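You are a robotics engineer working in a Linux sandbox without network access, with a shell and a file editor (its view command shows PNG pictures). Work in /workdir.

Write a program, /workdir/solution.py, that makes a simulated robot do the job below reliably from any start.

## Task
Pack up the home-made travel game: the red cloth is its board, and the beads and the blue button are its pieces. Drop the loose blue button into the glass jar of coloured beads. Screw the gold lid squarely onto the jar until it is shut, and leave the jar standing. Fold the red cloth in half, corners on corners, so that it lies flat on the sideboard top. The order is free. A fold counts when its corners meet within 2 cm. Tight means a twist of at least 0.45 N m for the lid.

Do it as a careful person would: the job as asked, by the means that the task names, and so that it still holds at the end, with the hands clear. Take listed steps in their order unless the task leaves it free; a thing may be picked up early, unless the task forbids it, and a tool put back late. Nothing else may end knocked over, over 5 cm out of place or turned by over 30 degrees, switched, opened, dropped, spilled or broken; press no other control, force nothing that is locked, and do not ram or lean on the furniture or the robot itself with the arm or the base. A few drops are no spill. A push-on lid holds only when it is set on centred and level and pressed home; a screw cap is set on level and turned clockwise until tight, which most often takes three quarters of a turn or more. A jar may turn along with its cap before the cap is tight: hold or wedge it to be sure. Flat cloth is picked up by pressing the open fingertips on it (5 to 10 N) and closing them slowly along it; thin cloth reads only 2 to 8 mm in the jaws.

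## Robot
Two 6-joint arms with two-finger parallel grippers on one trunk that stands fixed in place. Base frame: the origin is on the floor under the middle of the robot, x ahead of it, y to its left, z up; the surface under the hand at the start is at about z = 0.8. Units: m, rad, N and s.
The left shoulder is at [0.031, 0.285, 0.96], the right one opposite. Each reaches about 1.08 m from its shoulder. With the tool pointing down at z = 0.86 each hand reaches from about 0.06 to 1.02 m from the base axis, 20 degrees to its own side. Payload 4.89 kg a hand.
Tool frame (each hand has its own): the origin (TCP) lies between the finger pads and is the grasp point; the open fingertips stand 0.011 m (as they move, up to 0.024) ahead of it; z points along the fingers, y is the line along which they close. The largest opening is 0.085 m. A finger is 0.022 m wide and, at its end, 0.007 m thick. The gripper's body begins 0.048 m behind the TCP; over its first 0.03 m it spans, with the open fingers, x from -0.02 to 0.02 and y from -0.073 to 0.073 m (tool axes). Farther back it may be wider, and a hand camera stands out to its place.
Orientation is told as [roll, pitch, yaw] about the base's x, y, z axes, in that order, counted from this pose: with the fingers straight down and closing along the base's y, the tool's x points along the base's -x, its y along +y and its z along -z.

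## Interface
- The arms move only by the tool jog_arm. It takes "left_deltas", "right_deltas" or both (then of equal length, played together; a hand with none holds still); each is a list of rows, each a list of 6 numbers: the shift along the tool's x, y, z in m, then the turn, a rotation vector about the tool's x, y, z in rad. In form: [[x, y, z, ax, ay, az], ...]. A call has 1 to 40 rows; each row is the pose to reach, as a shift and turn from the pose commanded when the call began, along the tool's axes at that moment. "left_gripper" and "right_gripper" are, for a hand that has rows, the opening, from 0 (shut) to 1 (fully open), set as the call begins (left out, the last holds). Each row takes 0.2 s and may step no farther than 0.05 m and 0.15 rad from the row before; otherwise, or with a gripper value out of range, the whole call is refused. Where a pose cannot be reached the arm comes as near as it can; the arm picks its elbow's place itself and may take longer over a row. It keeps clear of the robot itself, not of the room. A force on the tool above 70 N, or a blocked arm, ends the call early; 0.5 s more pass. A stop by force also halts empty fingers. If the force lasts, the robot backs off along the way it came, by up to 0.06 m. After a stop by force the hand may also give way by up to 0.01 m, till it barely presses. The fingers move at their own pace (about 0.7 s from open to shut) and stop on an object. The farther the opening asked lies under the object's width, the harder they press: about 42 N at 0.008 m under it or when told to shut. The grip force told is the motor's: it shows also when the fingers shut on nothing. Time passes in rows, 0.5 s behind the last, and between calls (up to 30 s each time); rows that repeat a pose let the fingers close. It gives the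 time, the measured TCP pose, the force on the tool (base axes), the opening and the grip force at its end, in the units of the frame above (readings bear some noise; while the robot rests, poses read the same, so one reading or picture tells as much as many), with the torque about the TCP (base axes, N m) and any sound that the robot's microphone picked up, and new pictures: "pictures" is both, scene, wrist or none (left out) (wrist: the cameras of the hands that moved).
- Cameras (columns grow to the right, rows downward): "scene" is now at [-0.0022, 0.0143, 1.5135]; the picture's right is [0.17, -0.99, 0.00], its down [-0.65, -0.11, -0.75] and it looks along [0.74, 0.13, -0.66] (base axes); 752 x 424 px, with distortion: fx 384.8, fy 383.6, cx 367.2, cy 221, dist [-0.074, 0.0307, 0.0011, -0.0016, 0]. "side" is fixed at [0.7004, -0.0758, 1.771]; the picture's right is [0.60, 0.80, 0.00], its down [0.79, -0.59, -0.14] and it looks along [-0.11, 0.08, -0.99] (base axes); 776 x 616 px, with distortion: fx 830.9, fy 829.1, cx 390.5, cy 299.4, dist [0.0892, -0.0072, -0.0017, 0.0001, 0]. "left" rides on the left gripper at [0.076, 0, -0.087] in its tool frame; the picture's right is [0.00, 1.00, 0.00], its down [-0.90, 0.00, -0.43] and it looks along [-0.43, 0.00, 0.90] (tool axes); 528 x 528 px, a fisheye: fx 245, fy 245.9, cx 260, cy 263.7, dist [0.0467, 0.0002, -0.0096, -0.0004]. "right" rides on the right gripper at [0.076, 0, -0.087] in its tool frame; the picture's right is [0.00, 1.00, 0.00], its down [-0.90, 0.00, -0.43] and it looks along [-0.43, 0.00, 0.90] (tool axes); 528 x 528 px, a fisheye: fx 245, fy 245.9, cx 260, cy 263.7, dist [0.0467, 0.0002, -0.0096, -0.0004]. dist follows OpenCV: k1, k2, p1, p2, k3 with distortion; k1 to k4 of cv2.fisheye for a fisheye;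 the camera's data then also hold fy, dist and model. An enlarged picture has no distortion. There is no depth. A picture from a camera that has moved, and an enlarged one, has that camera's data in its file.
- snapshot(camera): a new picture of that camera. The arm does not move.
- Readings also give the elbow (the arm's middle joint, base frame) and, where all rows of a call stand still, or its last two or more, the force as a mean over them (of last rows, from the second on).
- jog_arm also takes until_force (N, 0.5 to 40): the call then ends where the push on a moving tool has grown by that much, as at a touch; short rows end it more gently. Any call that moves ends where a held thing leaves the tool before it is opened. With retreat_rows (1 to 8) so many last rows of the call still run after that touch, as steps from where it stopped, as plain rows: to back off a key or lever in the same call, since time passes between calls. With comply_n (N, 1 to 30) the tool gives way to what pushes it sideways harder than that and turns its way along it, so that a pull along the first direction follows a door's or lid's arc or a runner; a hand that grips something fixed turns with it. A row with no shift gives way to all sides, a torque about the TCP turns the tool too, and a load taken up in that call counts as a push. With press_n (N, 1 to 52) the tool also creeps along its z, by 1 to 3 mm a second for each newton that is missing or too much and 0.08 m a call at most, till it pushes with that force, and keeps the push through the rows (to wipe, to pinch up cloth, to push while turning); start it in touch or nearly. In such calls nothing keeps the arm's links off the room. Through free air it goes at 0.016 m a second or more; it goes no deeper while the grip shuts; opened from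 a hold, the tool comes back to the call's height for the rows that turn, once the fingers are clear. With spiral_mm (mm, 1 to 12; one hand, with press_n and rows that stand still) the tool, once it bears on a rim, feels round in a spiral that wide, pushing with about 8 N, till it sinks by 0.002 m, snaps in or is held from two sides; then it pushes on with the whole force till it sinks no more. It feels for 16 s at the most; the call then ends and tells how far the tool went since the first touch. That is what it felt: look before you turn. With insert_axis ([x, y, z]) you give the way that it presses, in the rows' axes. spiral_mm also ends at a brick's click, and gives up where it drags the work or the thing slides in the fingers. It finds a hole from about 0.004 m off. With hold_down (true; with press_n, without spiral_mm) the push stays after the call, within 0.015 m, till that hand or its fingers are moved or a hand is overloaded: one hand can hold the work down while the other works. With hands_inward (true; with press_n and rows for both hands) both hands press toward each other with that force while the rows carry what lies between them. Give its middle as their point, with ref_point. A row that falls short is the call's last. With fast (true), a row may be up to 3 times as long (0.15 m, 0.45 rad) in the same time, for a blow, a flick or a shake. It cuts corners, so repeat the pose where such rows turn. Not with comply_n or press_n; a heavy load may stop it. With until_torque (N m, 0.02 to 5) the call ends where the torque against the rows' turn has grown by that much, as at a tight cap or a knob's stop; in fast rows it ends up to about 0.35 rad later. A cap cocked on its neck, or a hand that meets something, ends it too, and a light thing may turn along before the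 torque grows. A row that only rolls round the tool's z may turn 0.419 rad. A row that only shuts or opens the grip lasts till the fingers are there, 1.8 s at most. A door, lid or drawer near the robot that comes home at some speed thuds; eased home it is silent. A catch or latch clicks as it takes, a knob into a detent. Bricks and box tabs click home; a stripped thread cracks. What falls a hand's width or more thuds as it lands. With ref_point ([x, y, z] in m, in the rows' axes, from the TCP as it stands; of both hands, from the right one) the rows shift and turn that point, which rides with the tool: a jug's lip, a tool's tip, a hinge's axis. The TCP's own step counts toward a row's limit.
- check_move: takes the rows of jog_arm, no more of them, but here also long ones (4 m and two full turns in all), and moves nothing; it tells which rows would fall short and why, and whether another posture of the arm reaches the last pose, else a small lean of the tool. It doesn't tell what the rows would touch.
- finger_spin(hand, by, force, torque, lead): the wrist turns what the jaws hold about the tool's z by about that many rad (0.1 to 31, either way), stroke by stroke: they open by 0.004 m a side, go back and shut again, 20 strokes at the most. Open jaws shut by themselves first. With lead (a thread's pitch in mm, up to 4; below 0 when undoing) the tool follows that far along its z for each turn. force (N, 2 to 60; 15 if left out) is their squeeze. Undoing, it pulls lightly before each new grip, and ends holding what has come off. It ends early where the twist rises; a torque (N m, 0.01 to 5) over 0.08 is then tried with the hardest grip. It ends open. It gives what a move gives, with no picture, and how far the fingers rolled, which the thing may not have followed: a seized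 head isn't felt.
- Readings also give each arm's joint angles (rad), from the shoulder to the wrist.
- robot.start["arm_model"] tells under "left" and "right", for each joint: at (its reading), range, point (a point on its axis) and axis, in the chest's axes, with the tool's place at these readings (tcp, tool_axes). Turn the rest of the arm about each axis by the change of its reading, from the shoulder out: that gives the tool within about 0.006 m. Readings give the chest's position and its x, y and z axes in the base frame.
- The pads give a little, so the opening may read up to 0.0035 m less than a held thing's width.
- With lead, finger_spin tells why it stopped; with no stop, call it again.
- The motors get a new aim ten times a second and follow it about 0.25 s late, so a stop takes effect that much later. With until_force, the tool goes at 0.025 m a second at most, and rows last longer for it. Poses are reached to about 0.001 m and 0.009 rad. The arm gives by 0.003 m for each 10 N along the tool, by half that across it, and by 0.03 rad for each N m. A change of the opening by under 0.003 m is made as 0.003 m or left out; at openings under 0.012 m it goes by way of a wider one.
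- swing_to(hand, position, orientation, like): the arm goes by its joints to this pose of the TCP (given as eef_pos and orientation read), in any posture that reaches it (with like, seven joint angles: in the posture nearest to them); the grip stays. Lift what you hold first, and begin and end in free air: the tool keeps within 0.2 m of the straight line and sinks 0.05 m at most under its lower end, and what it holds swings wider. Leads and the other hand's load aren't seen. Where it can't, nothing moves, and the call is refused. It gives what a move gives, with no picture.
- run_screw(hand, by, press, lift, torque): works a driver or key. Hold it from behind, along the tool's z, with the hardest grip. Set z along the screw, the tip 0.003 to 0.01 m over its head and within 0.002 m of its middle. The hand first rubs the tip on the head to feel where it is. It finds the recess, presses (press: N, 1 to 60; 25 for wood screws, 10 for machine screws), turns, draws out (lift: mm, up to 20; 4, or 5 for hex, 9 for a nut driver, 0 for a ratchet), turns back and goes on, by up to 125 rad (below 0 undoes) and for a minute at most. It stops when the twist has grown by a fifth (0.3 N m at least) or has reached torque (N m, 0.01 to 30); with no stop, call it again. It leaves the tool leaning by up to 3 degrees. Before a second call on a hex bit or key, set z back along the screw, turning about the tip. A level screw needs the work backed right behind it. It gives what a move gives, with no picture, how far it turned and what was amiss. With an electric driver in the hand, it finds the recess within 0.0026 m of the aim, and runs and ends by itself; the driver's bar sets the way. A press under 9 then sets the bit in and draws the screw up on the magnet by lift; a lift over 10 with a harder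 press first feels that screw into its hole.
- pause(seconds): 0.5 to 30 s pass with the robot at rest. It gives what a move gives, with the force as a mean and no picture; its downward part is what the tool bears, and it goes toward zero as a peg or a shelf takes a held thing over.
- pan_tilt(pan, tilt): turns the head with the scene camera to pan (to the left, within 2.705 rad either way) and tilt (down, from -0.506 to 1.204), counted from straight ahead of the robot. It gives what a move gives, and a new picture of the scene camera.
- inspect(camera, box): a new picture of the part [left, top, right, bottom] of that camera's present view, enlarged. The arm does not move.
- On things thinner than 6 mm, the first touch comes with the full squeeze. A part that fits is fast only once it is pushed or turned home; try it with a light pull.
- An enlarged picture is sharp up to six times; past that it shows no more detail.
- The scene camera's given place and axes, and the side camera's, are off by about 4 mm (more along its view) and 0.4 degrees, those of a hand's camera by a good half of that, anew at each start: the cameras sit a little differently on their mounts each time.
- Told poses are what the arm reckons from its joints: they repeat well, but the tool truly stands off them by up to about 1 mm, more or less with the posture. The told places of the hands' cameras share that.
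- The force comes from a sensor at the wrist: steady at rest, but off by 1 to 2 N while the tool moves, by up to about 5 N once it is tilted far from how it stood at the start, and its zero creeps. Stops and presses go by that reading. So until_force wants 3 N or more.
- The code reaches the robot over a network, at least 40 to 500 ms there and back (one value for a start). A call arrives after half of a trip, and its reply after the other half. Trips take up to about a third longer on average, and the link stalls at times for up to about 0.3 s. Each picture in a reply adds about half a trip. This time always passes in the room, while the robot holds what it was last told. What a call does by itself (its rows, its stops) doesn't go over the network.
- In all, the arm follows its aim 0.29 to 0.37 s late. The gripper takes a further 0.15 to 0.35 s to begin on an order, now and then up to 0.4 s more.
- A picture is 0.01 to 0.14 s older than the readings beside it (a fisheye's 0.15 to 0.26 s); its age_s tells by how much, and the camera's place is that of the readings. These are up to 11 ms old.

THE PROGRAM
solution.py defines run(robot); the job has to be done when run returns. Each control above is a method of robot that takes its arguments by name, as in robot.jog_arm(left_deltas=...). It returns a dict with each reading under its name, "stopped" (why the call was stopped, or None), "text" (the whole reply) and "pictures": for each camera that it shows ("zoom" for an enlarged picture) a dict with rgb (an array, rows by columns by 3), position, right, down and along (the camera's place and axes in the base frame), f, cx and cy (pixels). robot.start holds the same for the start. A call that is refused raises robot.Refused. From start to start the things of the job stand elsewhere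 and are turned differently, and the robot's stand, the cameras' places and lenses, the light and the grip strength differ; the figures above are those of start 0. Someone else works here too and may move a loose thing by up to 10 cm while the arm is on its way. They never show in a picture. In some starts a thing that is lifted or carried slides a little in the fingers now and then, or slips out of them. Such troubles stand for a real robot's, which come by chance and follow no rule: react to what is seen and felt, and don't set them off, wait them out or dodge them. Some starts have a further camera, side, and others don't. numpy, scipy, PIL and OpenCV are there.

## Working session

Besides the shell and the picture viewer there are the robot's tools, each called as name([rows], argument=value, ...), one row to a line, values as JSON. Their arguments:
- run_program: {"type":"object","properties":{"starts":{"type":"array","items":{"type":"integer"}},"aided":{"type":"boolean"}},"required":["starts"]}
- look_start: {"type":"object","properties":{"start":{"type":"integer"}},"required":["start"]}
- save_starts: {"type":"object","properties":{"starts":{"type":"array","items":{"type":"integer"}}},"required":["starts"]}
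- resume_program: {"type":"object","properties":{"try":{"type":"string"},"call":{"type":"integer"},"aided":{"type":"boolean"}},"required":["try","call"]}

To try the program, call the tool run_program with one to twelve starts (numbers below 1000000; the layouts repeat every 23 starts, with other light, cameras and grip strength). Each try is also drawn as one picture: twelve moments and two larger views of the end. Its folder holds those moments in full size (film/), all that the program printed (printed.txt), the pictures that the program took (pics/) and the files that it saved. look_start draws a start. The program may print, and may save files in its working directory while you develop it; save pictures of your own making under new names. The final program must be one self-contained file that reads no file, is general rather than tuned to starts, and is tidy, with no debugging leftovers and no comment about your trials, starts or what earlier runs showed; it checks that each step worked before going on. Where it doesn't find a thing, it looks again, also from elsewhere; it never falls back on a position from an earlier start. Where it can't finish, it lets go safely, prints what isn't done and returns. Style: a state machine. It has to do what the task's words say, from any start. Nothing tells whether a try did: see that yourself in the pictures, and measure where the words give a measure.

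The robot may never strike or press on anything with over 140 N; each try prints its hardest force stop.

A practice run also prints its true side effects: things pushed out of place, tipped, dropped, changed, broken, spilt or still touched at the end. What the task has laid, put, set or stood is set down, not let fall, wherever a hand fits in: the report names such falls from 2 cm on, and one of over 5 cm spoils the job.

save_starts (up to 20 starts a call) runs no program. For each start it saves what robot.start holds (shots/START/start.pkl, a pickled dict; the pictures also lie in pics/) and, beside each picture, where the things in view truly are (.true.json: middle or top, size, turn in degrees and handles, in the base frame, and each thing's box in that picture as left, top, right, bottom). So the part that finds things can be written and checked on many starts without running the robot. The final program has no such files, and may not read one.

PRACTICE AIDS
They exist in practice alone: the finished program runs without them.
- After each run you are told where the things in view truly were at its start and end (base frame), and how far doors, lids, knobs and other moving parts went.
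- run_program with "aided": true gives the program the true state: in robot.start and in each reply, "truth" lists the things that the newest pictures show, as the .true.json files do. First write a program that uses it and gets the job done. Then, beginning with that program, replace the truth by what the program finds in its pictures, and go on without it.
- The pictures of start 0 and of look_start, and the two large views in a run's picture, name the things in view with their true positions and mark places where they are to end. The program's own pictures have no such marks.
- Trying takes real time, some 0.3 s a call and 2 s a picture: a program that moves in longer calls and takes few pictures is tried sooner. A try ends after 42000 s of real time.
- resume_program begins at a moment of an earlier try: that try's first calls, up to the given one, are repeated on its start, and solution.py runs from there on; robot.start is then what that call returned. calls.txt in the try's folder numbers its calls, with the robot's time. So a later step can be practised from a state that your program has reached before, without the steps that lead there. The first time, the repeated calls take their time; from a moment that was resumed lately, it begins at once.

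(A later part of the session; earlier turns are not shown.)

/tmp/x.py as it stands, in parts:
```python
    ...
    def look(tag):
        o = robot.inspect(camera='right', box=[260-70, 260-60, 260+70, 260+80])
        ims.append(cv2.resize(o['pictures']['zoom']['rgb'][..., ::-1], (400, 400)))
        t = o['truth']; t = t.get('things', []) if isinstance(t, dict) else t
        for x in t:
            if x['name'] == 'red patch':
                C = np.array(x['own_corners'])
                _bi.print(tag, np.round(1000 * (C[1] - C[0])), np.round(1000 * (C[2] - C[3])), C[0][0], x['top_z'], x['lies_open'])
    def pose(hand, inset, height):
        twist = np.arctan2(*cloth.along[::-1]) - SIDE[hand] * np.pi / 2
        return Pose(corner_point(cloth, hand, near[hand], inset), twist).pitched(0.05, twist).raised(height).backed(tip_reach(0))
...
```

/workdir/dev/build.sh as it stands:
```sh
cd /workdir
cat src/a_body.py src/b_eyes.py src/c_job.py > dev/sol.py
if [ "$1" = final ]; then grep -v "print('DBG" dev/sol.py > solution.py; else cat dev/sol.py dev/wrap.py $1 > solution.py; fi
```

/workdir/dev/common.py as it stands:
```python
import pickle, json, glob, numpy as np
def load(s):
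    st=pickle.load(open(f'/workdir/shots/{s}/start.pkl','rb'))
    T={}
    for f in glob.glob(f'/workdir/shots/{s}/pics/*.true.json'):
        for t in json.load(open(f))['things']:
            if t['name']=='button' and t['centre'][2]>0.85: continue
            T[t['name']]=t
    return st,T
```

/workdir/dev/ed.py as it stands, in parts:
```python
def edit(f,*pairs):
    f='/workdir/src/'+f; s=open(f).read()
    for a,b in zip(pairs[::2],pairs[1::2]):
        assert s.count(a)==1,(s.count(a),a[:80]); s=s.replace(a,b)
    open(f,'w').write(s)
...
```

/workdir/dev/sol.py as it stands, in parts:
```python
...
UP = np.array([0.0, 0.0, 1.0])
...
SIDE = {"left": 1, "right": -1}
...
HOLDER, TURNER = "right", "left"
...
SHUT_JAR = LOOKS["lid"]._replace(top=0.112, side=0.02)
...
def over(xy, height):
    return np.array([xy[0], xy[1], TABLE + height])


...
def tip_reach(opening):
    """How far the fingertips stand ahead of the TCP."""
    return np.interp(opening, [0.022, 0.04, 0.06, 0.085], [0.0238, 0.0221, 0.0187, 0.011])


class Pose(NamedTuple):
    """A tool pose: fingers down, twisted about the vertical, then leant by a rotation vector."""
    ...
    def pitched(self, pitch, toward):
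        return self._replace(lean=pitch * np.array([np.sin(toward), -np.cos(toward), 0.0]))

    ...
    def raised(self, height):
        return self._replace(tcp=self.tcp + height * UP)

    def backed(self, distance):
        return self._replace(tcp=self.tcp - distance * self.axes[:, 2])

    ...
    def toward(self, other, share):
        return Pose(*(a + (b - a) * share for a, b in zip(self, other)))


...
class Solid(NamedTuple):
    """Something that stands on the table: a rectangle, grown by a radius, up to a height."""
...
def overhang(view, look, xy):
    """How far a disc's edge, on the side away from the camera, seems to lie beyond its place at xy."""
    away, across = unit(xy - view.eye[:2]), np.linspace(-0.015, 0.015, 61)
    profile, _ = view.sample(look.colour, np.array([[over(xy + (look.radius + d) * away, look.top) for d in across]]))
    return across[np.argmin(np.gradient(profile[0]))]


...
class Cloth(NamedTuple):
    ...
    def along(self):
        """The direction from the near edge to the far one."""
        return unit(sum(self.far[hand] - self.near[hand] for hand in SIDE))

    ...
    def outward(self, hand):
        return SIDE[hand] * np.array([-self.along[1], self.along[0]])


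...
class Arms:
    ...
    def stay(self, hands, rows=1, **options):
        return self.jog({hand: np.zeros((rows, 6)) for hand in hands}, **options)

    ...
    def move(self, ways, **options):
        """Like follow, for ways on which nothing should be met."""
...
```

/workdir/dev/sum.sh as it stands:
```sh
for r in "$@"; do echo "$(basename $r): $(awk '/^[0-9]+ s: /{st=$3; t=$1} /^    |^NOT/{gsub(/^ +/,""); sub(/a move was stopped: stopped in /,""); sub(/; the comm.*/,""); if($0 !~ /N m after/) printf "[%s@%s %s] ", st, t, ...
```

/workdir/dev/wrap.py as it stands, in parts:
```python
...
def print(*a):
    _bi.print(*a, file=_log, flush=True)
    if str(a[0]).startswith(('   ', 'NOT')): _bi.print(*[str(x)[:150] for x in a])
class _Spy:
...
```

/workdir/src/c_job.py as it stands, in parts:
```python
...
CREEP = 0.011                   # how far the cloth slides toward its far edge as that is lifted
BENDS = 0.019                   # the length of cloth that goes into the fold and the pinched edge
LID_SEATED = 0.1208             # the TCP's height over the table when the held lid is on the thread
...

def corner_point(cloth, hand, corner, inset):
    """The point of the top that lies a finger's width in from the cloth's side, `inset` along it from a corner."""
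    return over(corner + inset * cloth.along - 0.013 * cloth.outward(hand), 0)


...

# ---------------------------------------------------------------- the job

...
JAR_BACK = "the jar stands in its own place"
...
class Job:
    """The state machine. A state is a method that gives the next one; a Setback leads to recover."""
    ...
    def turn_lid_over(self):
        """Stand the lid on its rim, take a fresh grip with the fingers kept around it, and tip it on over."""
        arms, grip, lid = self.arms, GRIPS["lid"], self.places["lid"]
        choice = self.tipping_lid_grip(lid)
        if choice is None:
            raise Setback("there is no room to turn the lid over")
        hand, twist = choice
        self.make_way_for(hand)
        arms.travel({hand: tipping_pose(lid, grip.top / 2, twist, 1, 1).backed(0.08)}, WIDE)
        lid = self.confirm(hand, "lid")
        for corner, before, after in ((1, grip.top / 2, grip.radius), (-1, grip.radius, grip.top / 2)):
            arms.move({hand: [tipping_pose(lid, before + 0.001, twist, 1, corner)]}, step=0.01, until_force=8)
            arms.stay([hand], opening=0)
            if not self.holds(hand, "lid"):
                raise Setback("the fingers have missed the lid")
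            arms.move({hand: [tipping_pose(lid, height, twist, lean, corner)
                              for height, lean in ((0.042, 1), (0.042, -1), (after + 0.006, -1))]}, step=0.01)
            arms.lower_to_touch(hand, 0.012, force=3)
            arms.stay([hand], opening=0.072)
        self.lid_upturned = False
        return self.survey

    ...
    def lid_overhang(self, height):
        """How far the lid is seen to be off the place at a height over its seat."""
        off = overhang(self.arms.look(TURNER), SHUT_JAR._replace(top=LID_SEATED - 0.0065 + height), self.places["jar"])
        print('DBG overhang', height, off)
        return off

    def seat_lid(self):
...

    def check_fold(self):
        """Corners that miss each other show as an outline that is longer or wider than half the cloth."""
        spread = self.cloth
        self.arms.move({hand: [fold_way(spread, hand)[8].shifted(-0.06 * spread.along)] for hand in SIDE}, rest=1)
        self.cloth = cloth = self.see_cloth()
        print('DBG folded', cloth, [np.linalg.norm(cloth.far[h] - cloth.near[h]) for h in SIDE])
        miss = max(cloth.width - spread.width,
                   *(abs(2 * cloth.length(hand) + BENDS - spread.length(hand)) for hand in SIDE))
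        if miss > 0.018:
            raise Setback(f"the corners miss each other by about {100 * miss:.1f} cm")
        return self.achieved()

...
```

```bash
cd /workdir; cat src/b_eyes.py; cat dev/wrap.py dev/mkfault.py
```

```text
# ---------------------------------------------------------------- seeing

class View:
    """A picture as maps of colour, balanced on the white top, that can be read at points in space."""

    def __init__(self, picture, tool_axes=None, opening=WIDE):
        self.picture, self.tool_axes, self.opening = picture, tool_axes, opening
        self.remount(np.zeros(6))
        rgb = picture["rgb"].astype(np.float32)
        grey = rgb.mean(2)
        bright = rgb[grey >= np.percentile(grey, 80)]
        unclipped = bright[bright.max(1) < 250]
        red, green, blue = cv2.split(rgb / (np.median(unclipped if len(unclipped) > 500 else bright, 0) + 1))
        total = red + green + blue + 0.15
        self.maps = {"gold": (np.minimum(red, green) - blue) / total,
                     "red": (red - np.maximum(green, blue)) / total,
                     "blue": (blue - red) / total,
                     "dark": -np.log(total / 3.15)}

    def remount(self, error):
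        """Put the camera off its told pose by a shift and a turn, given in its own axes."""
        told = np.array([self.picture[axis] for axis in ("right", "down", "along")], float)
        self.eye = self.picture["position"] + told.T @ error[:3]
        self.axes = rotation(error[3:]).T @ told
        return self

    def pixels(self, rays):
        camera = self.picture
        k = camera["dist"]
        x, y, z = np.moveaxis(rays @ self.axes.T, -1, 0)
        aside = np.hypot(x, y) + 1e-9
        angle = np.minimum(np.arctan2(aside, z), 1.1)
        if camera["model"] == "fisheye":
            spread = angle * np.polyval([*k[::-1], 1], angle ** 2)
        else:
            spread = np.tan(angle) * np.polyval([k[4], k[1], k[0], 1], np.tan(angle) ** 2)
        column = camera["cx"] + camera["f"] * spread * x / aside
        row = camera["cy"] + camera["fy"] * spread * y / aside
        rows, columns = camera["rgb"].shape[:2]
        inside = (angle < 1.06) & (column > 1) & (row > 1) & (column < columns - 2) & (row < rows - 2)
        return column.astype(np.float32), row.astype(np.float32), inside

    def past_fingers(self, rays):
        if self.tool_axes is None:
            return True
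        x, y, z = np.moveaxis(rays @ self.tool_axes, -1, 0)
        inward = np.maximum(-x, 1e-6)
        level = 0.062 * z / inward - 0.087
        between = 0.09 * abs(y) / inward < self.opening / 2 - 0.005
        beside = 0.062 * abs(y) / inward > self.opening / 2 + 0.02
        tips = tip_reach(self.opening)
        return (level > tips + 0.005) | (between & (level > -0.035)) | (beside & (level > tips - 0.028))

    def sample(self, colour, points):
        """The colour's strength at a 2-D array of points, and which of them are in sight."""
        rays = points - self.eye
        column, row, inside = self.pixels(rays)
        return cv2.remap(self.maps[colour], column, row, cv2.INTER_LINEAR), inside & self.past_fingers(rays)

    def weight(self, points):
        """Near views count for more; this is 1 at half a metre."""
        return (0.25 / np.sum((points - self.eye) ** 2, -1)) ** 2


def plane(area, margin, step, height):
    """A level grid of points over an area (its least and its greatest xy) and a margin of cells."""
    low, high = area[0] - np.multiply(margin, step), area[1] + np.multiply(margin, step)
    x, y = np.meshgrid(np.arange(low[0], high[0], step), np.arange(low[1], high[1], step), indexing="ij")
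    return np.dstack([x, y, np.full_like(x, TABLE + height)])


def peak(scores, points, least):
    best = np.unravel_index(scores.argmax(), scores.shape)
    return points[best][:2] if scores[best] >= least else None


def find_round(views, look, area):
    """Where in the area most of a round thing's outline shows, or None."""
    step = 0.002
    margin = int((look.radius + 0.008) / step) + 1

    def at(grid, radius, angle=0.0):
        i, j = margin + np.rint(radius * heading(angle) / step).astype(int)
        return grid[i:i + grid.shape[0] - 2 * margin, j:j + grid.shape[1] - 2 * margin]

    points = plane(area, margin, step, look.top)
    votes = voters = 0
    for view in views:
        top, seen = view.sample(look.colour, points)
        outside = np.minimum(top, view.sample(look.colour, points - look.side * UP)[0]).clip(0)
        weights = (seen * view.weight(points) / 24).astype(np.float32)
        for angle in np.arange(24) * np.pi / 12:
            if look.side:
                contrast = at(top, look.radius - 0.005, angle) - at(outside, look.radius + 0.005, angle)
            else:
                beside = np.maximum(at(top, look.radius - 0.007, angle), at(top, look.radius + 0.007, angle))
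                contrast = at(top, look.radius, angle) - beside
            votes = votes + at(weights, look.radius, angle) * np.clip(contrast / look.contrast, 0, 1)
            voters = voters + at(weights, look.radius, angle)
    scores = votes / np.maximum(voters, np.maximum(1, 0.7 * views[-1].weight(at(points, 0))))
    return peak(scores + 0.05 * cv2.GaussianBlur(scores, (0, 0), 2), at(points, 0), 0.5)


def fit_round(view, look, xy):
    """Fit a round thing's outline near xy: its place, and the share of the outline that fits."""
    normals = heading(np.arange(60) * np.pi / 30).T
    model = np.c_[normals, np.ones(len(normals))]
    for span in (0.008, 0.006, 0.005):
        across = np.linspace(-span, span, 41)
        height = TABLE + look.top - look.side * (normals @ (view.eye[:2] - xy) > look.radius)
        spokes = xy + normals[:, None] * (look.radius + across)[:, None]
        profile, seen = view.sample(look.colour, np.dstack([spokes, np.outer(height, np.ones(41))]))
        inner, outer = profile[:, :4].mean(1), profile[:, -4:].mean(1)
        edge = -np.gradient(profile, axis=1) if look.side else profile - np.maximum(inner, outer)[:, None]
        usable = seen.all(1) & ((inner - outer if look.side else edge.max(1)) > 0.6 * look.contrast)
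        edge = np.maximum(edge - 0.3 * edge.max(1, keepdims=True), 0) + 1e-9
        offsets = edge @ across / edge.sum(1)
        weights = 1.0 * usable
        for tolerance in (0.004, 0.002, 0.001, 0.001):
            change = np.linalg.solve((model.T * weights) @ model + np.diag([0.1, 0.1, 3]),
                                     (model.T * weights) @ offsets)
            misses = offsets - model @ change
            weights = usable / (1 + (misses / tolerance) ** 2) ** 2
        xy = xy + change[:2]
    right_size = abs(change[2]) < 0.001 + 0.007 * np.linalg.norm(over(xy, look.top) - view.eye)
    return xy, right_size * np.mean(usable & (abs(misses) < 0.0012))


def overhang(view, look, xy):
    """How far a disc's edge, on the side away from the camera, seems to lie beyond its place at xy."""
    away, across = unit(xy - view.eye[:2]), np.linspace(-0.015, 0.015, 61)
    profile, _ = view.sample(look.colour, np.array([[over(xy + (look.radius + d) * away, look.top) for d in across]]))
    return across[np.argmin(np.gradient(profile[0]))]


def mount_errors(sightings):
    """How each hand's camera sits off its told pose, from (hand, view, look, xy) that should agree."""
    things = sorted({look for _, _, look, _ in sightings})
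    model = np.zeros((len(sightings), 2, 12 + 2 * len(things)))
    for rows, (hand, view, look, xy) in zip(model, sightings):
        ray = over(xy, look.top) - view.eye
        onto_level = np.c_[np.eye(2), -ray[:2] / ray[2]]
        camera, thing = 6 * list(SIDE).index(hand), 12 + 2 * things.index(look)
        rows[:, camera:camera + 6] = -onto_level @ np.vstack([view.axes, np.cross(view.axes, ray)]).T
        rows[:, thing:thing + 2] = np.eye(2)
    model = model.reshape(-1, model.shape[2])
    places = np.ravel([xy for *_, xy in sightings])
    spread = np.r_[np.tile(np.repeat([0.0025, 0.004], 3), 2), np.full(2 * len(things), 100.0)]
    weights = np.ones(len(places))
    for tolerance in (0.004, 0.002, 0.001, 0.001):
        unknowns = np.linalg.solve((model.T * weights) @ model + np.diag((0.0005 / spread) ** 2),
                                   (model.T * weights) @ places)
        weights = 1 / (1 + ((places - model @ unknowns) / tolerance) ** 2)
    return dict(zip(SIDE, unknowns[:12].reshape(2, 6)))


def mosaic(views, colour, points, treat=lambda values: values):
    """The weighted mean of what some views show at a grid of points."""
    total = weights = 0
    for view in views:
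        values, seen = view.sample(colour, points)
        weight = seen * view.weight(points)
        total, weights = total + weight * treat(values), weights + weight
    return total / np.maximum(weights, 0.01)


def straight_edges(views, points, axis):
    """How clearly the views show an edge across the grid's x (axis 0) or y (axis 1)."""
    along, across = ((13, 1), (1, 11)) if axis == 0 else ((1, 13), (11, 1))

    def edges(values):
        slope = abs(cv2.blur(np.gradient(cv2.GaussianBlur(values, (0, 0), 0.8), axis=axis), along))
        slope = slope / (slope + 0.02)
        return slope - cv2.blur(slope, across)

    return mosaic(views, "dark", points, edges)


def find_drawer_box(views, area):
    """The middle of the drawer box, by the edges of its foot and its top."""
    step = 0.0025
    nx, ny = np.rint(np.array(DRAWER_BOX[:2]) / 2 / step).astype(int)
    scores = 0
    for height in (0, DRAWER_BOX[2]):
        points = plane(area, (nx, ny), step, height)
        ends = cv2.blur(straight_edges(views, points, 0), (2 * ny, 1))[:, ny:-ny]
        flanks = cv2.blur(straight_edges(views, points, 1), (1, 2 * nx))[nx:-nx]
        edges = [ends[:-2 * nx], ends[2 * nx:], flanks[:, :-2 * ny], flanks[:, 2 * ny:]]
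        scores = scores + np.mean(np.minimum(edges, 0.2), 0) / 2
    return peak(scores, points[nx:-nx, ny:-ny], 0.06)


def find_control_box(views, area):
    """The middle of the heat press's control box, by its blue top."""
    step = 0.005
    nx, ny = np.rint(np.array(CONTROL_BOX[:2]) / step).astype(int)
    points = plane(area, 0, step, CONTROL_BOX[2])
    blue = mosaic(views, "blue", points, lambda values: values > 0.06)
    blue = cv2.morphologyEx(blue, cv2.MORPH_CLOSE, np.ones((nx // 2, 1)))
    foot = mosaic(views, "blue", points - CONTROL_BOX[2] * UP, lambda values: values > 0.06)
    block = np.minimum(blue, cv2.morphologyEx(foot, cv2.MORPH_CLOSE, np.ones((nx * 3 // 4, 1))))
    return peak(cv2.blur(block, (ny, nx)), points, 0.5)


def find_back_edge(views, area):
    """The x of the sideboard's back edge."""
    points = plane(area, 0, 0.0025, 0)
    found = peak(np.median(straight_edges(views, points, 0), 1), points[:, 0], 0.1)
    return None if found is None else found[0]


class Cloth(NamedTuple):
    near: dict          # the corners nearer the robot, by the hand on their side
    far: dict

    @property
    def middle(self):
        return np.mean([*self.near.values(), *self.far.values()], 0)

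    @property
    def along(self):
        """The direction from the near edge to the far one."""
        return unit(sum(self.far[hand] - self.near[hand] for hand in SIDE))

    def length(self, hand):
        return np.linalg.norm(self.far[hand] - self.near[hand])

    @property
    def width(self):
        return np.linalg.norm(self.near["left"] - self.near["right"])

    def outward(self, hand):
        return SIDE[hand] * np.array([-self.along[1], self.along[0]])


def find_cloth(views, area, step=0.001):
    """The largest patch of the cloth's red in the area, or None. Fingers may split it in the views."""
    points = plane(area, 0, step, 0.001)
    red = mosaic(views, "red", points)
    mask = cv2.morphologyEx((red > 0.11).astype(np.uint8), cv2.MORPH_OPEN, np.ones((3, 3)))
    _, labels, stats, _ = cv2.connectedComponentsWithStats(mask)
    mask[stats[labels, cv2.CC_STAT_AREA] * step ** 2 < 0.04 * np.prod(CLOTH)] = 0
    count, labels = cv2.connectedComponents(cv2.dilate(mask, np.ones((int(0.04 / step),) * 2)))
    patches = [patch for patch in (mask * labels == label for label in range(1, count))
               if 0.15 < patch.sum() * step ** 2 / np.prod(CLOTH) < 1.4 and np.median(red[patch]) > 0.295]
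    if not patches:
        return None
    cells = points[max(patches, key=np.sum)][:, :2]
    turn = wrapped(4 * np.radians(cv2.minAreaRect(cells.astype(np.float32) * 1000)[2])) / 4
    near, far = ({hand: cells[np.argmax(cells @ heading(turn + side * diagonal))] for hand, side in SIDE.items()}
                 for diagonal in (0.75 * np.pi, 0.25 * np.pi))
    return Cloth(near, far)


# ---------------------------------------------------------------- moving

class Arms:
    """The robot's controls in terms of poses in the base frame."""

    def __init__(self, robot):
        self.robot = robot
        self.reading = robot.start
        self.mounts = {hand: np.zeros(6) for hand in SIDE}

    def pose(self, hand):
        tcp = np.array(self.reading[hand + "_eef_pos"], float)
        turn = Rotation.from_euler("xyz", self.reading[hand + "_orientation"]).as_matrix()
        lean = unit(np.cross(UP, turn[:, 2])) * np.arccos(min(1.0, turn[2, 2]))
        level = rotation(-lean) @ turn
        easy = bearing(hand, tcp)
        return Pose(tcp, easy + wrapped(np.arctan2(level[1, 0], level[0, 0]) - easy), lean)

    def width(self, hand):
        return self.reading[hand + "_width"]

    def twisting(self, hand):
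        """The torque that resists turning the hand clockwise, seen from above."""
        return self.reading[hand + "_ft_torque"][2]

    def look(self, hand):
        picture = self.robot.snapshot(camera=hand)["pictures"][hand]
        return View(picture, self.pose(hand).axes, self.width(hand)).remount(self.mounts[hand])

    def jog(self, rows, opening=None, **options):
        """One jog_arm call with rows for each hand named; gives the reason if it was stopped."""
        for hand in rows:
            options[hand + "_deltas"] = np.asarray(rows[hand], float).tolist()
            if opening is not None:
                options[hand + "_gripper"] = float(min(1.0, opening / WIDE))
        try:
            self.reading = self.robot.jog_arm(**options)
        except self.robot.Refused as refusal:
            raise Setback(f"a move was refused: {refusal}") from refusal
        return self.reading["stopped"]

    def stay(self, hands, rows=1, **options):
        return self.jog({hand: np.zeros((rows, 6)) for hand in hands}, **options)

    def follow(self, ways, step=0.04, rest=0, **options):
        """Take each hand named through its list of poses; gives the reason if it was stopped."""
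        track = [{hand: self.pose(hand) for hand in ways}]
        for poses in zip(*ways.values()):
            start, goal = track[-1], dict(zip(ways, poses))
            count = 1 + int(max(max(np.linalg.norm(b.tcp - a.tcp) / step,
                                    (np.linalg.norm(b.lean - a.lean) + abs(b.twist - a.twist)) / 0.135)
                                for a, b in zip(start.values(), poses)))
            track += [{hand: start[hand].toward(goal[hand], (i + 1) / count) for hand in ways}
                      for i in range(count)]
        track += track[-1:] * rest
        for first in range(1, len(track), 40):
            rows = {}
            for hand in ways:
                here = self.pose(hand)
                rows[hand] = [np.r_[here.axes.T @ (poses[hand].tcp - here.tcp),
                                    Rotation.from_matrix(here.axes.T @ poses[hand].axes).as_rotvec()]
                              for poses in track[first:first + 40]]
            if self.jog(rows, **options):
                break
        return self.reading["stopped"]

    def move(self, ways, **options):
        """Like follow, for ways on which nothing should be met."""
        stopped = self.follow(ways, **options)
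        if stopped:
            raise Setback(f"a move was stopped: {stopped}")
        for hand, way in ways.items():
            if np.linalg.norm(self.pose(hand).tcp - way[-1].tcp) > 0.006:
                raise Setback(f"the {hand} hand fell short of its goal")

    def travel(self, goals, opening=None):
        """Up to the cruising height, across, and down to the goals, to rest there."""
        ways = {hand: [self.pose(hand).overhead(), goal.overhead(), goal] for hand, goal in goals.items()}
        self.move(ways, opening=opening, rest=1)

    def lower_to_touch(self, hand, depth, force=4):
        """Go straight down by the depth at most; tells whether something was met."""
        return bool(self.follow({hand: [self.pose(hand).raised(-depth)]}, step=0.0025, until_force=force))

    def park(self, *hands):
        goals = {hand: parking_pose(hand) for hand in hands
                 if np.linalg.norm(self.pose(hand).tcp - parking_pose(hand).tcp) > 0.01}
        if goals:
            self.travel(goals)




# ---- development wrapper: logs every call
import pickle as _pk, builtins as _bi
np.set_printoptions(precision=4, suppress=True, linewidth=200)
_log = open('log.txt', 'a')
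def print(*a):
    _bi.print(*a, file=_log, flush=True)
    if str(a[0]).startswith(('   ', 'NOT')): _bi.print(*[str(x)[:150] for x in a])
class _Spy:
    def __init__(s, r): s.r = r; s.start = r.start; s.Refused = r.Refused; s.n = 0
    def __getattr__(s, name):
        def call(**kw):
            o = getattr(s.r, name)(**kw); s.n += 1
            opt = {k: (round(v, 3) if isinstance(v, float) else v) for k, v in kw.items() if not k.endswith('deltas')}
            for h in SIDE:
                if h + '_deltas' in kw:
                    print(f"#{s.n} {o['t']:.1f} {h[0]} n{len(kw[h+'_deltas'])} {opt or ''} p{o[h+'_eef_pos']} o{o[h+'_orientation']} F{o[h+'_force']} T{o[h+'_ft_torque'][2]} w{o[h+'_width']} g{o[h+'_finger_force']}", 'STOP ' + o['stopped'][:150] if o['stopped'] else '')
            if name != 'jog_arm': print(f"#{s.n} {name} {opt}")
            else:
                ex = [l for l in o['text'].split('\n') if not l.startswith(('t:', 'left_', 'right_', 'chest', 'head')) and 'joints allow' not in l and l != o['stopped'] and 'stops so far' not in l]
                if ex: print('  EX', ex)
            t = o.get('truth')
            if t and name == 'snapshot':
                t = t.get('things', []) if isinstance(t, dict) else t
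                print('  TRUE', *[(x['name'], x.get('own_corners') or x['centre'], x.get('tilt', x.get('top_z'))) for x in t if x['name'] in ('bead jar', 'lid', 'red patch') or x['name'] == 'button' and not (0.865 < x['centre'][2] < 0.88 and x['centre'][1] < -0.25)])
            return o
        return call
def run(robot):
    job = Job(_Spy(robot))
    choose = job.choose
    def logged():
        print('DBG', job.places, {k: v[0].xy for k, v in job.fixtures.items()}, job.arms.mounts)
        _pk.dump({k: (tuple(v) if k == 'cloth' else {a: [tuple(x) for x in b] for a, b in v.items()} if k == 'fixtures' else v) for k, v in vars(job).items() if k not in ('arms', 'choose', 'load')} | {'mounts': job.arms.mounts}, open(f'state{job.arms.robot.n}.pkl', 'wb'))
        return choose()
    logged.__name__ = 'choose'
    job.choose = logged
    job.run()
import sys
from common import load
F=eval(sys.argv[1]); keys={tuple(np_ for np_ in [round(x,2) for x in load(s)[0]['left_eef_pos']+load(s)[0]['right_eef_pos']]):f for s,f in F.items()}
print(f'''

FAULTS={keys!r}
import sys as _sys
_jog=Arms.jog
_fired=[]
def _fjog(self, rows, opening=None, **options):
    st=self.robot.start; me=np.r_[st['left_eef_pos'],st['right_eef_pos']]
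    faults=FAULTS[min(FAULTS,key=lambda k:np.linalg.norm(me-k))]
    fr=_sys._getframe(); names=[]
    while fr: names.append(fr.f_code.co_name); fr=fr.f_back
    n=len(next(iter(rows.values())))
    for f in faults:
        state,share=f
        if f not in _fired and state in names and ('carry' in names or 'carry_corners' in names) and n>8:
            _fired.append(f); k=max(1,int(n*share))
            _jog(self,{{h:list(r[:k]) for h,r in rows.items()}})
            h=list(rows)[-1]; print('    FAULT',f,self.pose(h).tcp)
            _jog(self,{{h:np.zeros((2,6))}},self.width(h)+0.014); _jog(self,{{h:np.zeros((1,6))}},0 if 'jar' not in state else None)
            self.reading=dict(self.reading,stopped='injected'); return 'injected'
    return _jog(self,rows,opening,**options)
Arms.jog=_fjog
''')
```

```bash
cd /workdir; cat dev/f2.py dev/fv.sh dev/ed.py dev/lg.sh; ls runs | tail -20; ls runs/022_start14; grep -n "s: " runs/022_start14/log.txt; ls runs/022_*/state*
```

```text
def run(robot):
    job = Job(_Spy(robot)); arms = job.arms
    cloth = job.cloth = Cloth(dict(left=np.array([0.502,0.022]), right=np.array([0.49,-0.145])), dict(left=np.array([0.75,0.005]), right=np.array([0.738,-0.163])))
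    ways = {hand: fold_way(cloth, hand) for hand in SIDE}
    ims=[]
    def look(): ims.append(cv2.resize(robot.inspect(camera='scene', box=[380,160,620,400])['pictures']['zoom']['rgb'][..., ::-1],(400,400)))
    arms.follow({h: w[9:VAR['at']+1] for h, w in ways.items()})
    arms.stay(['right'], rows=3, opening=0.02); look()
    arms.follow({hand: way[VAR['at']::-1] for hand, way in ways.items()}); look()
    job.let_go(); arms.park(*SIDE); look()
    cv2.imwrite('m.png', np.hstack(ims))
cd /workdir; { cat dev/${2:-f1}.py; echo "VAR=dict($1)"; } > /tmp/x.py; sh dev/build.sh /tmp/x.py
def edit(f,*pairs):
    f='/workdir/src/'+f; s=open(f).read()
    for a,b in zip(pairs[::2],pairs[1::2]):
        assert s.count(a)==1,(s.count(a),a[:80]); s=s.replace(a,b)
    open(f,'w').write(s)
def setdef(f,name,new):
    import re
    f='/workdir/src/'+f; s=open(f).read()
    m=re.search(r'^( *)def '+name+r'\(.*?(?=^\n+(?: {0,4}def | {0,4}# --| {0,4}@|class |[A-Z_]+[ ,])|\Z)',s,re.S|re.M)
    ind=len(m.group(1))
    if ind==0: m=re.search(r'^def '+name+r'\(.*?(?=^\n\n\S|\Z)',s,re.S|re.M)
    open(f,'w').write(s[:m.start()]+new.strip('\n')+'\n'+s[m.end():])
# lg.sh run from to : log lines between two calls
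awk -v a="$2" -v b="$3" '/^#/{n=substr($1,2)+0} n>=a&&n<=b' /workdir/runs/$1/log.txt | grep -v "snapshot\|'left_gripper': 1.0, 'right\|^DBG {" | sed -e 's/the force on the tool changed by as much.*/TOUCH/' -e "s/; the commanded pose.*//" -e "s/left_gripper\|right_gripper/g/g" -e "s/[{}']//g" -e 's/, /,/g' | { if [ -z "$4" ]; then sed -e "s/(red patch[^)]*)//"; else sed -e "s/(\(bead jar\|lid\|button\)[^)]*)//g"; fi; } | uniq | cut -c1-220
016_start13
017_start13
018_start13
019_start13
020_start13
021_start13
022_start10
022_start14
022_start22
022_start3
022_start6
022_start8
023_start8
024_start0
024_start1
024_start11
024_start2
024_start4
024_start7
025_start14
calls.txt
film
film.png
log.txt
pics
printed.txt
solution.py
state12.pkl
state131.pkl
state148.pkl
state160.pkl
state24.pkl
state43.pkl
state67.pkl
state84.pkl
1:0 s: find_board
2:0 s: survey
27:14 s: choose
29:14 s: bring_jar
45:42 s: choose
47:42 s: pick_button
56:53 s: recover
59:57 s: survey
84:72 s: choose
86:72 s: pick_button
98:93 s: drop_button
101:98 s: recover
104:101 s: survey
129:117 s: choose
131:117 s: pick_button
143:137 s: drop_button
155:156 s: choose
157:156 s: bring_lid
158:156 s: hold_jar
169:178 s: pick_lid
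178:191 s: seat_lid
187:205 s: screw_lid
202:236 s: tighten_lid
220:257 s: choose
222:257 s: pinch_cloth
238:275 s: fold_cloth
254:285 s: check_fold
262:288 s: choose
264:288 s: return_jar
280:316 s: choose
282:316 s: finish
runs/022_start10/state104.pkl
runs/022_start10/state12.pkl
runs/022_start10/state121.pkl
runs/022_start10/state133.pkl
runs/022_start10/state24.pkl
runs/022_start10/state42.pkl
runs/022_start14/state12.pkl
runs/022_start14/state131.pkl
runs/022_start14/state148.pkl
runs/022_start14/state160.pkl
runs/022_start14/state24.pkl
runs/022_start14/state43.pkl
runs/022_start14/state67.pkl
runs/022_start14/state84.pkl
runs/022_start22/state106.pkl
runs/022_start22/state118.pkl
runs/022_start22/state12.pkl
runs/022_start22/state24.pkl
runs/022_start22/state42.pkl
runs/022_start22/state89.pkl
runs/022_start3/state12.pkl
runs/022_start3/state148.pkl
runs/022_start3/state165.pkl
runs/022_start3/state177.pkl
runs/022_start3/state24.pkl
runs/022_start3/state54.pkl
runs/022_start3/state73.pkl
runs/022_start3/state98.pkl
runs/022_start6/state12.pkl
runs/022_start6/state129.pkl
runs/022_start6/state146.pkl
runs/022_start6/state158.pkl
runs/022_start6/state24.pkl
runs/022_start6/state40.pkl
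runs/022_start6/state78.pkl
runs/022_start8/state101.pkl
runs/022_start8/state118.pkl
runs/022_start8/state12.pkl
runs/022_start8/state130.pkl
runs/022_start8/state24.pkl
runs/022_start8/state54.pkl
```

```bash
cd /workdir/dev; python3 - <<'E'
from ed import *
s=open('/workdir/src/c_job.py').read()
a=s.index('def corner_point'); b=s.index('# ---------------------------------------------------------------- the job')
s=s[:a]+'''def corner_pose(cloth, hand, corner, inset, height):
    """The pose, camera outward, with the shut fingertips over the cloth's side, `inset` along it from a corner."""
    twist = np.arctan2(*cloth.along[::-1]) - SIDE[hand] * np.pi / 2
    xy = corner + inset * cloth.along - 0.013 * cloth.outward(hand)
    return Pose(over(xy, height), twist).pitched(0.05, twist).backed(tip_reach(0))


def fold_way(cloth, hand):
    """An arch of poses from the pinch at a far corner to the near corner.

    The arch is high, since a shallow pull drags the cloth. On the way down the hand turns over
    with the cloth, so that the pinched edge comes to lie unrolled.
    """
    start = corner_pose(cloth, hand, cloth.far[hand], -0.012, 0.004)
    end = corner_pose(cloth, hand, cloth.near[hand], LIP + CREEP, 0.014)
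    rise, axis = 0.42 * np.linalg.norm(end.tcp - start.tcp), np.cross([*cloth.along, 0], UP)
    way = []
    for angle in np.linspace(0, np.pi, 17):
        tips = start.toward(end, (1 - np.cos(angle)) / 2).backed(-tip_reach(0)).raised(rise * np.sin(angle))
        lean = tips.lean + np.interp(angle, [np.pi / 2, 2.3], [0, 0.9]) * axis
        way.append(tips._replace(lean=lean).backed(tip_reach(0)))
    return way


'''+s[b:]
open('/workdir/src/c_job.py','w').write(s)
edit('c_job.py','''BENDS = 0.019 ''','''LIP = 0.013                     # how much of the pinched edge is left standing up, to be smoothed out
BENDS = 0.019 ''',
'''        for hand, way in ways.items():
            change = near[hand] - cloth.near[hand] - CREEP * cloth.along
''','''        self.cloth = Cloth(near, {hand: cloth.far[hand] + near[hand] - cloth.near[hand] for hand in SIDE})
        for hand, way in ways.items():
            change = near[hand] - cloth.near[hand] - CREEP * cloth.along
''',
'''step=0.01)
        return self.check_fold
''','''step=0.01)
        return self.smooth_corners
''',
'''    def check_fold(self):''','''    def smooth_corners(self):
        """Stroke the upper corners outward with the shut fingertips, and press them flat."""
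        arms, cloth = self.arms, self.cloth
        stroke = {hand: [corner_pose(cloth, hand, cloth.near[hand], LIP + inset, height)
                         for inset, height in ((0.019, 0.03), (0.012, 0.012), (-0.01, 0.005))] for hand in SIDE}
        arms.move(stroke, step=0.01, rest=1, opening=0)
        arms.stay(SIDE, rows=10, press_n=6)
        arms.move({hand: [arms.pose(hand).raised(0.03)] for hand in SIDE})
        return self.check_fold

    def check_fold(self):''',
'''        print('DBG overhang', height, off)
        return off
''','', '        off = overhang(self.arms.look(TURNER), SHUT_JAR._replace(top=LID_SEATED - 0.0065 + height), self.places["jar"])',
'''        look = SHUT_JAR._replace(top=LID_SEATED - 0.0065 + height)
        return overhang(self.arms.look(TURNER), look, self.places["jar"])''')
E
cat > mkres.py <<'E'
# mkres.py "overrides" run:call ... : a program that goes on from saved states (picked by the robot's time)
import sys, pickle, re
S={}
for a in sys.argv[2:]:
    r,c=a.split(':')
    t=[float(m.group(2)) for m in re.finditer(r'^#(\d+) ([\d.]+) ',open(f'/workdir/runs/{r}/log.txt').read(),re.M) if int(m.group(1))<=int(c)][-1]
    S[t]=open(f'/workdir/runs/{r}/state{c}.pkl','rb').read()
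print(f'''

STATES={S!r}
{sys.argv[1]}
def run(robot):
    job = Job(_Spy(robot))
    s = _pk.loads(STATES[min(STATES, key=lambda t: abs(t - robot.start['t']))])
    job.arms.mounts = s.pop('mounts'); s['cloth'] = Cloth(*s['cloth'])
    s['fixtures'] = {{a: [Solid(*x) for x in b] for a, b in s['fixtures'].items()}}
    vars(job).update(s)
    if 'ONLY' in globals(): job.done.add(JAR_BACK)
    job.find_board = job.choose
    job.run()
''')
E
cat > folds.py <<'E'
import sys,re,numpy as np
for r in sys.argv[1:]:
    L=open(r+'/log.txt').read(); out=[]
    for m in re.finditer(r'DBG folded.*?(\[np.*)\n',L):
        t=re.findall(r"\('red patch', (\[\[.*?\]\]), ([\d.]+)",L[:m.start()])
        ln=[round(1000*float(x)) for x in re.findall(r'\(([\d.]+)\)',m.group(1))]
        if t:
            C=np.array(eval(t[-1][0])); D=np.linalg.norm(C[:,None]-C[None],axis=2)+np.eye(4)
            ds=[C[i]-C[D[i].argmin()] for i in range(4) if C[i][2]>C[D[i].argmin()][2] or C[i][2]==C[D[i].argmin()][2] and i<D[i].argmin()]
            out.append(f"{[np.round(1000*d).astype(int).tolist() for d in ds]} top {t[-1][1]} len {ln}")
        else: out.append(f'len {ln}')
    print(r.split('/')[-1],*out)
E
python3 folds.py ../runs/022_*; python3 mkres.py "ONLY=1" 022_start14:131 022_start10:104 022_start22:89 022_start3:148 022_start6:129 022_start8:101 > /tmp/x.py; sh build.sh /tmp/x.py; grep -o "[0-9.]*: b'" /tmp/x.py
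```

```text
022_start10 [[-7, 2, 12], [-6, 0, 12]] top 0.815 len [116, 116]
022_start14 [[1, 1, 16], [-1, -3, 13]] top 0.816 len [113, 112]
022_start22 [[-3, 2, 14], [-2, -1, 14]] top 0.816 len [113, 117]
022_start3 [[-5, 3, 11], [4, -1, 12]] top 0.816 len [108, 114]
022_start6 [[-6, 3, 14], [-4, 0, 10]] top 0.814 len [115, 118]
022_start8 [[-5, 2, 14], [-3, -1, 7]] top 0.816 len [115, 116]
256.6: b'
253.2: b'
197.0: b'
318.3: b'
228.5: b'
```

resume_program(try="022_start22", call=89, aided=true)

```text
start 22: the program ran to its end; ended at 249 s after 25 calls; force stops 0; side effects: none; picture: runs/026_start22/film.png
truly, at the start (base frame, m): button middle [0.706, -0.321, 0.802], turned 74.0 degrees; bead jar middle [0.79, 0.023, 0.854], turned -163.0 degrees; red patch middle [0.62, 0.03, 0.8], its own corners [[0.489, -0.046, 0.8], [0.739, -0.064, 0.8], [0.751, 0.106, 0.8], [0.501, 0.124, 0.8]], 100% lying open; sideboard top top [0.67, 0.2, 0.8], turned -90.0 degrees; press dial middle [0.461, 0.34, 0.85], turned to 0.0 degrees (shut 0.0, open 270.0); heart pattern middle [0.535, -0.33, 0.8], its own corners [[0.425, -0.185, 0.8], [0.435, -0.482, 0.8], [0.645, -0.475, 0.8], [0.635, -0.178, 0.8]], 100% lying open; press power key middle [0.468, 0.405, 0.832], slid to -0.0 (shut 0.0, open 0.002); small buttons drawer middle [0.851, -0.309, 0.885], slid to 0.0 (shut 0.0, open 0.09); lid middle [0.82, 0.18, 0.807], turned -90.0 degrees; thread spool middle [0.82, -0.391, 0.892], turned -90.0 degrees; pen pot middle [0.86, -0.13, 0.849], turned -90.0 degrees; press platen middle [0.637, 0.62, 1.048], turned to 55.0 degrees (shut 0.0, open 55.0); heat press cord middle [0.808, 0.353, 0.813]
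truly, at the end (base frame, m): button middle [0.598, 0.205, 0.835], turned 87.0 degrees; bead jar middle [0.591, 0.204, 0.854], turned -164.0 degrees; red patch middle [0.554, 0.035, 0.803], its own corners [[0.497, -0.046, 0.8], [0.499, -0.043, 0.812], [0.512, 0.123, 0.806], [0.51, 0.123, 0.8]], 47% lying open; sideboard top top [0.67, 0.2, 0.8], turned -90.0 degrees; press dial middle [0.461, 0.34, 0.85], turned to 0.0 degrees (shut 0.0, open 270.0); press power key middle [0.468, 0.405, 0.832], slid to -0.0 (shut 0.0, open 0.002); lid middle [0.591, 0.204, 0.904], turned 132.0 degrees; heart pattern middle [0.535, -0.33, 0.8], its own corners [[0.425, -0.185, 0.8], [0.435, -0.482, 0.8], [0.645, -0.475, 0.8], [0.635, -0.178, 0.8]], 100% lying open; heat press middle [0.622, 0.535, 0.867], turned -90.0 degrees
truly, parts that move: press dial turns from 0 (shut) to 270 (open) degrees: 0 at the start, 0 to 0 on the way, 0 at the end; press power key slides from 0 (shut) to 2 (open) mm: -0 at the start, -0 to -0 on the way, -0 at the end; small buttons drawer slides from 0 (shut) to 90 (open) mm: 0 at the start, 0 to 0 on the way, 0 at the end; press platen turns from 0 (shut) to 55 (open) degrees: 55 at the start, 55 to 55 on the way, 55 at the end; small stones drawer slides from 0 (shut) to 90 (open) mm: 0 at the start, 0 to 0 on the way, 0 at the end; small thread drawer slides from 0 (shut) to 90 (open) mm: 0 at the start, 0 to 0 on the way, 0 at the end; small spares drawer slides from 0 (shut) to 90 (open) mm: 0 at the start, 0 to 0 on the way, 0 at the end; top sideboard drawer slides from 0 (shut) to 408 (open) mm: 0 at the start, 0 to 0 on the way, 0 at the end
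```

```bash
cd /workdir; python3 dev/folds.py runs/026_*; sh dev/sum.sh runs/026_*; sh dev/build.sh
```

```text
026_start22 [[2, 3, 12], [2, 0, 6]] top 0.815 len [109, 114]
026_start22: 
```

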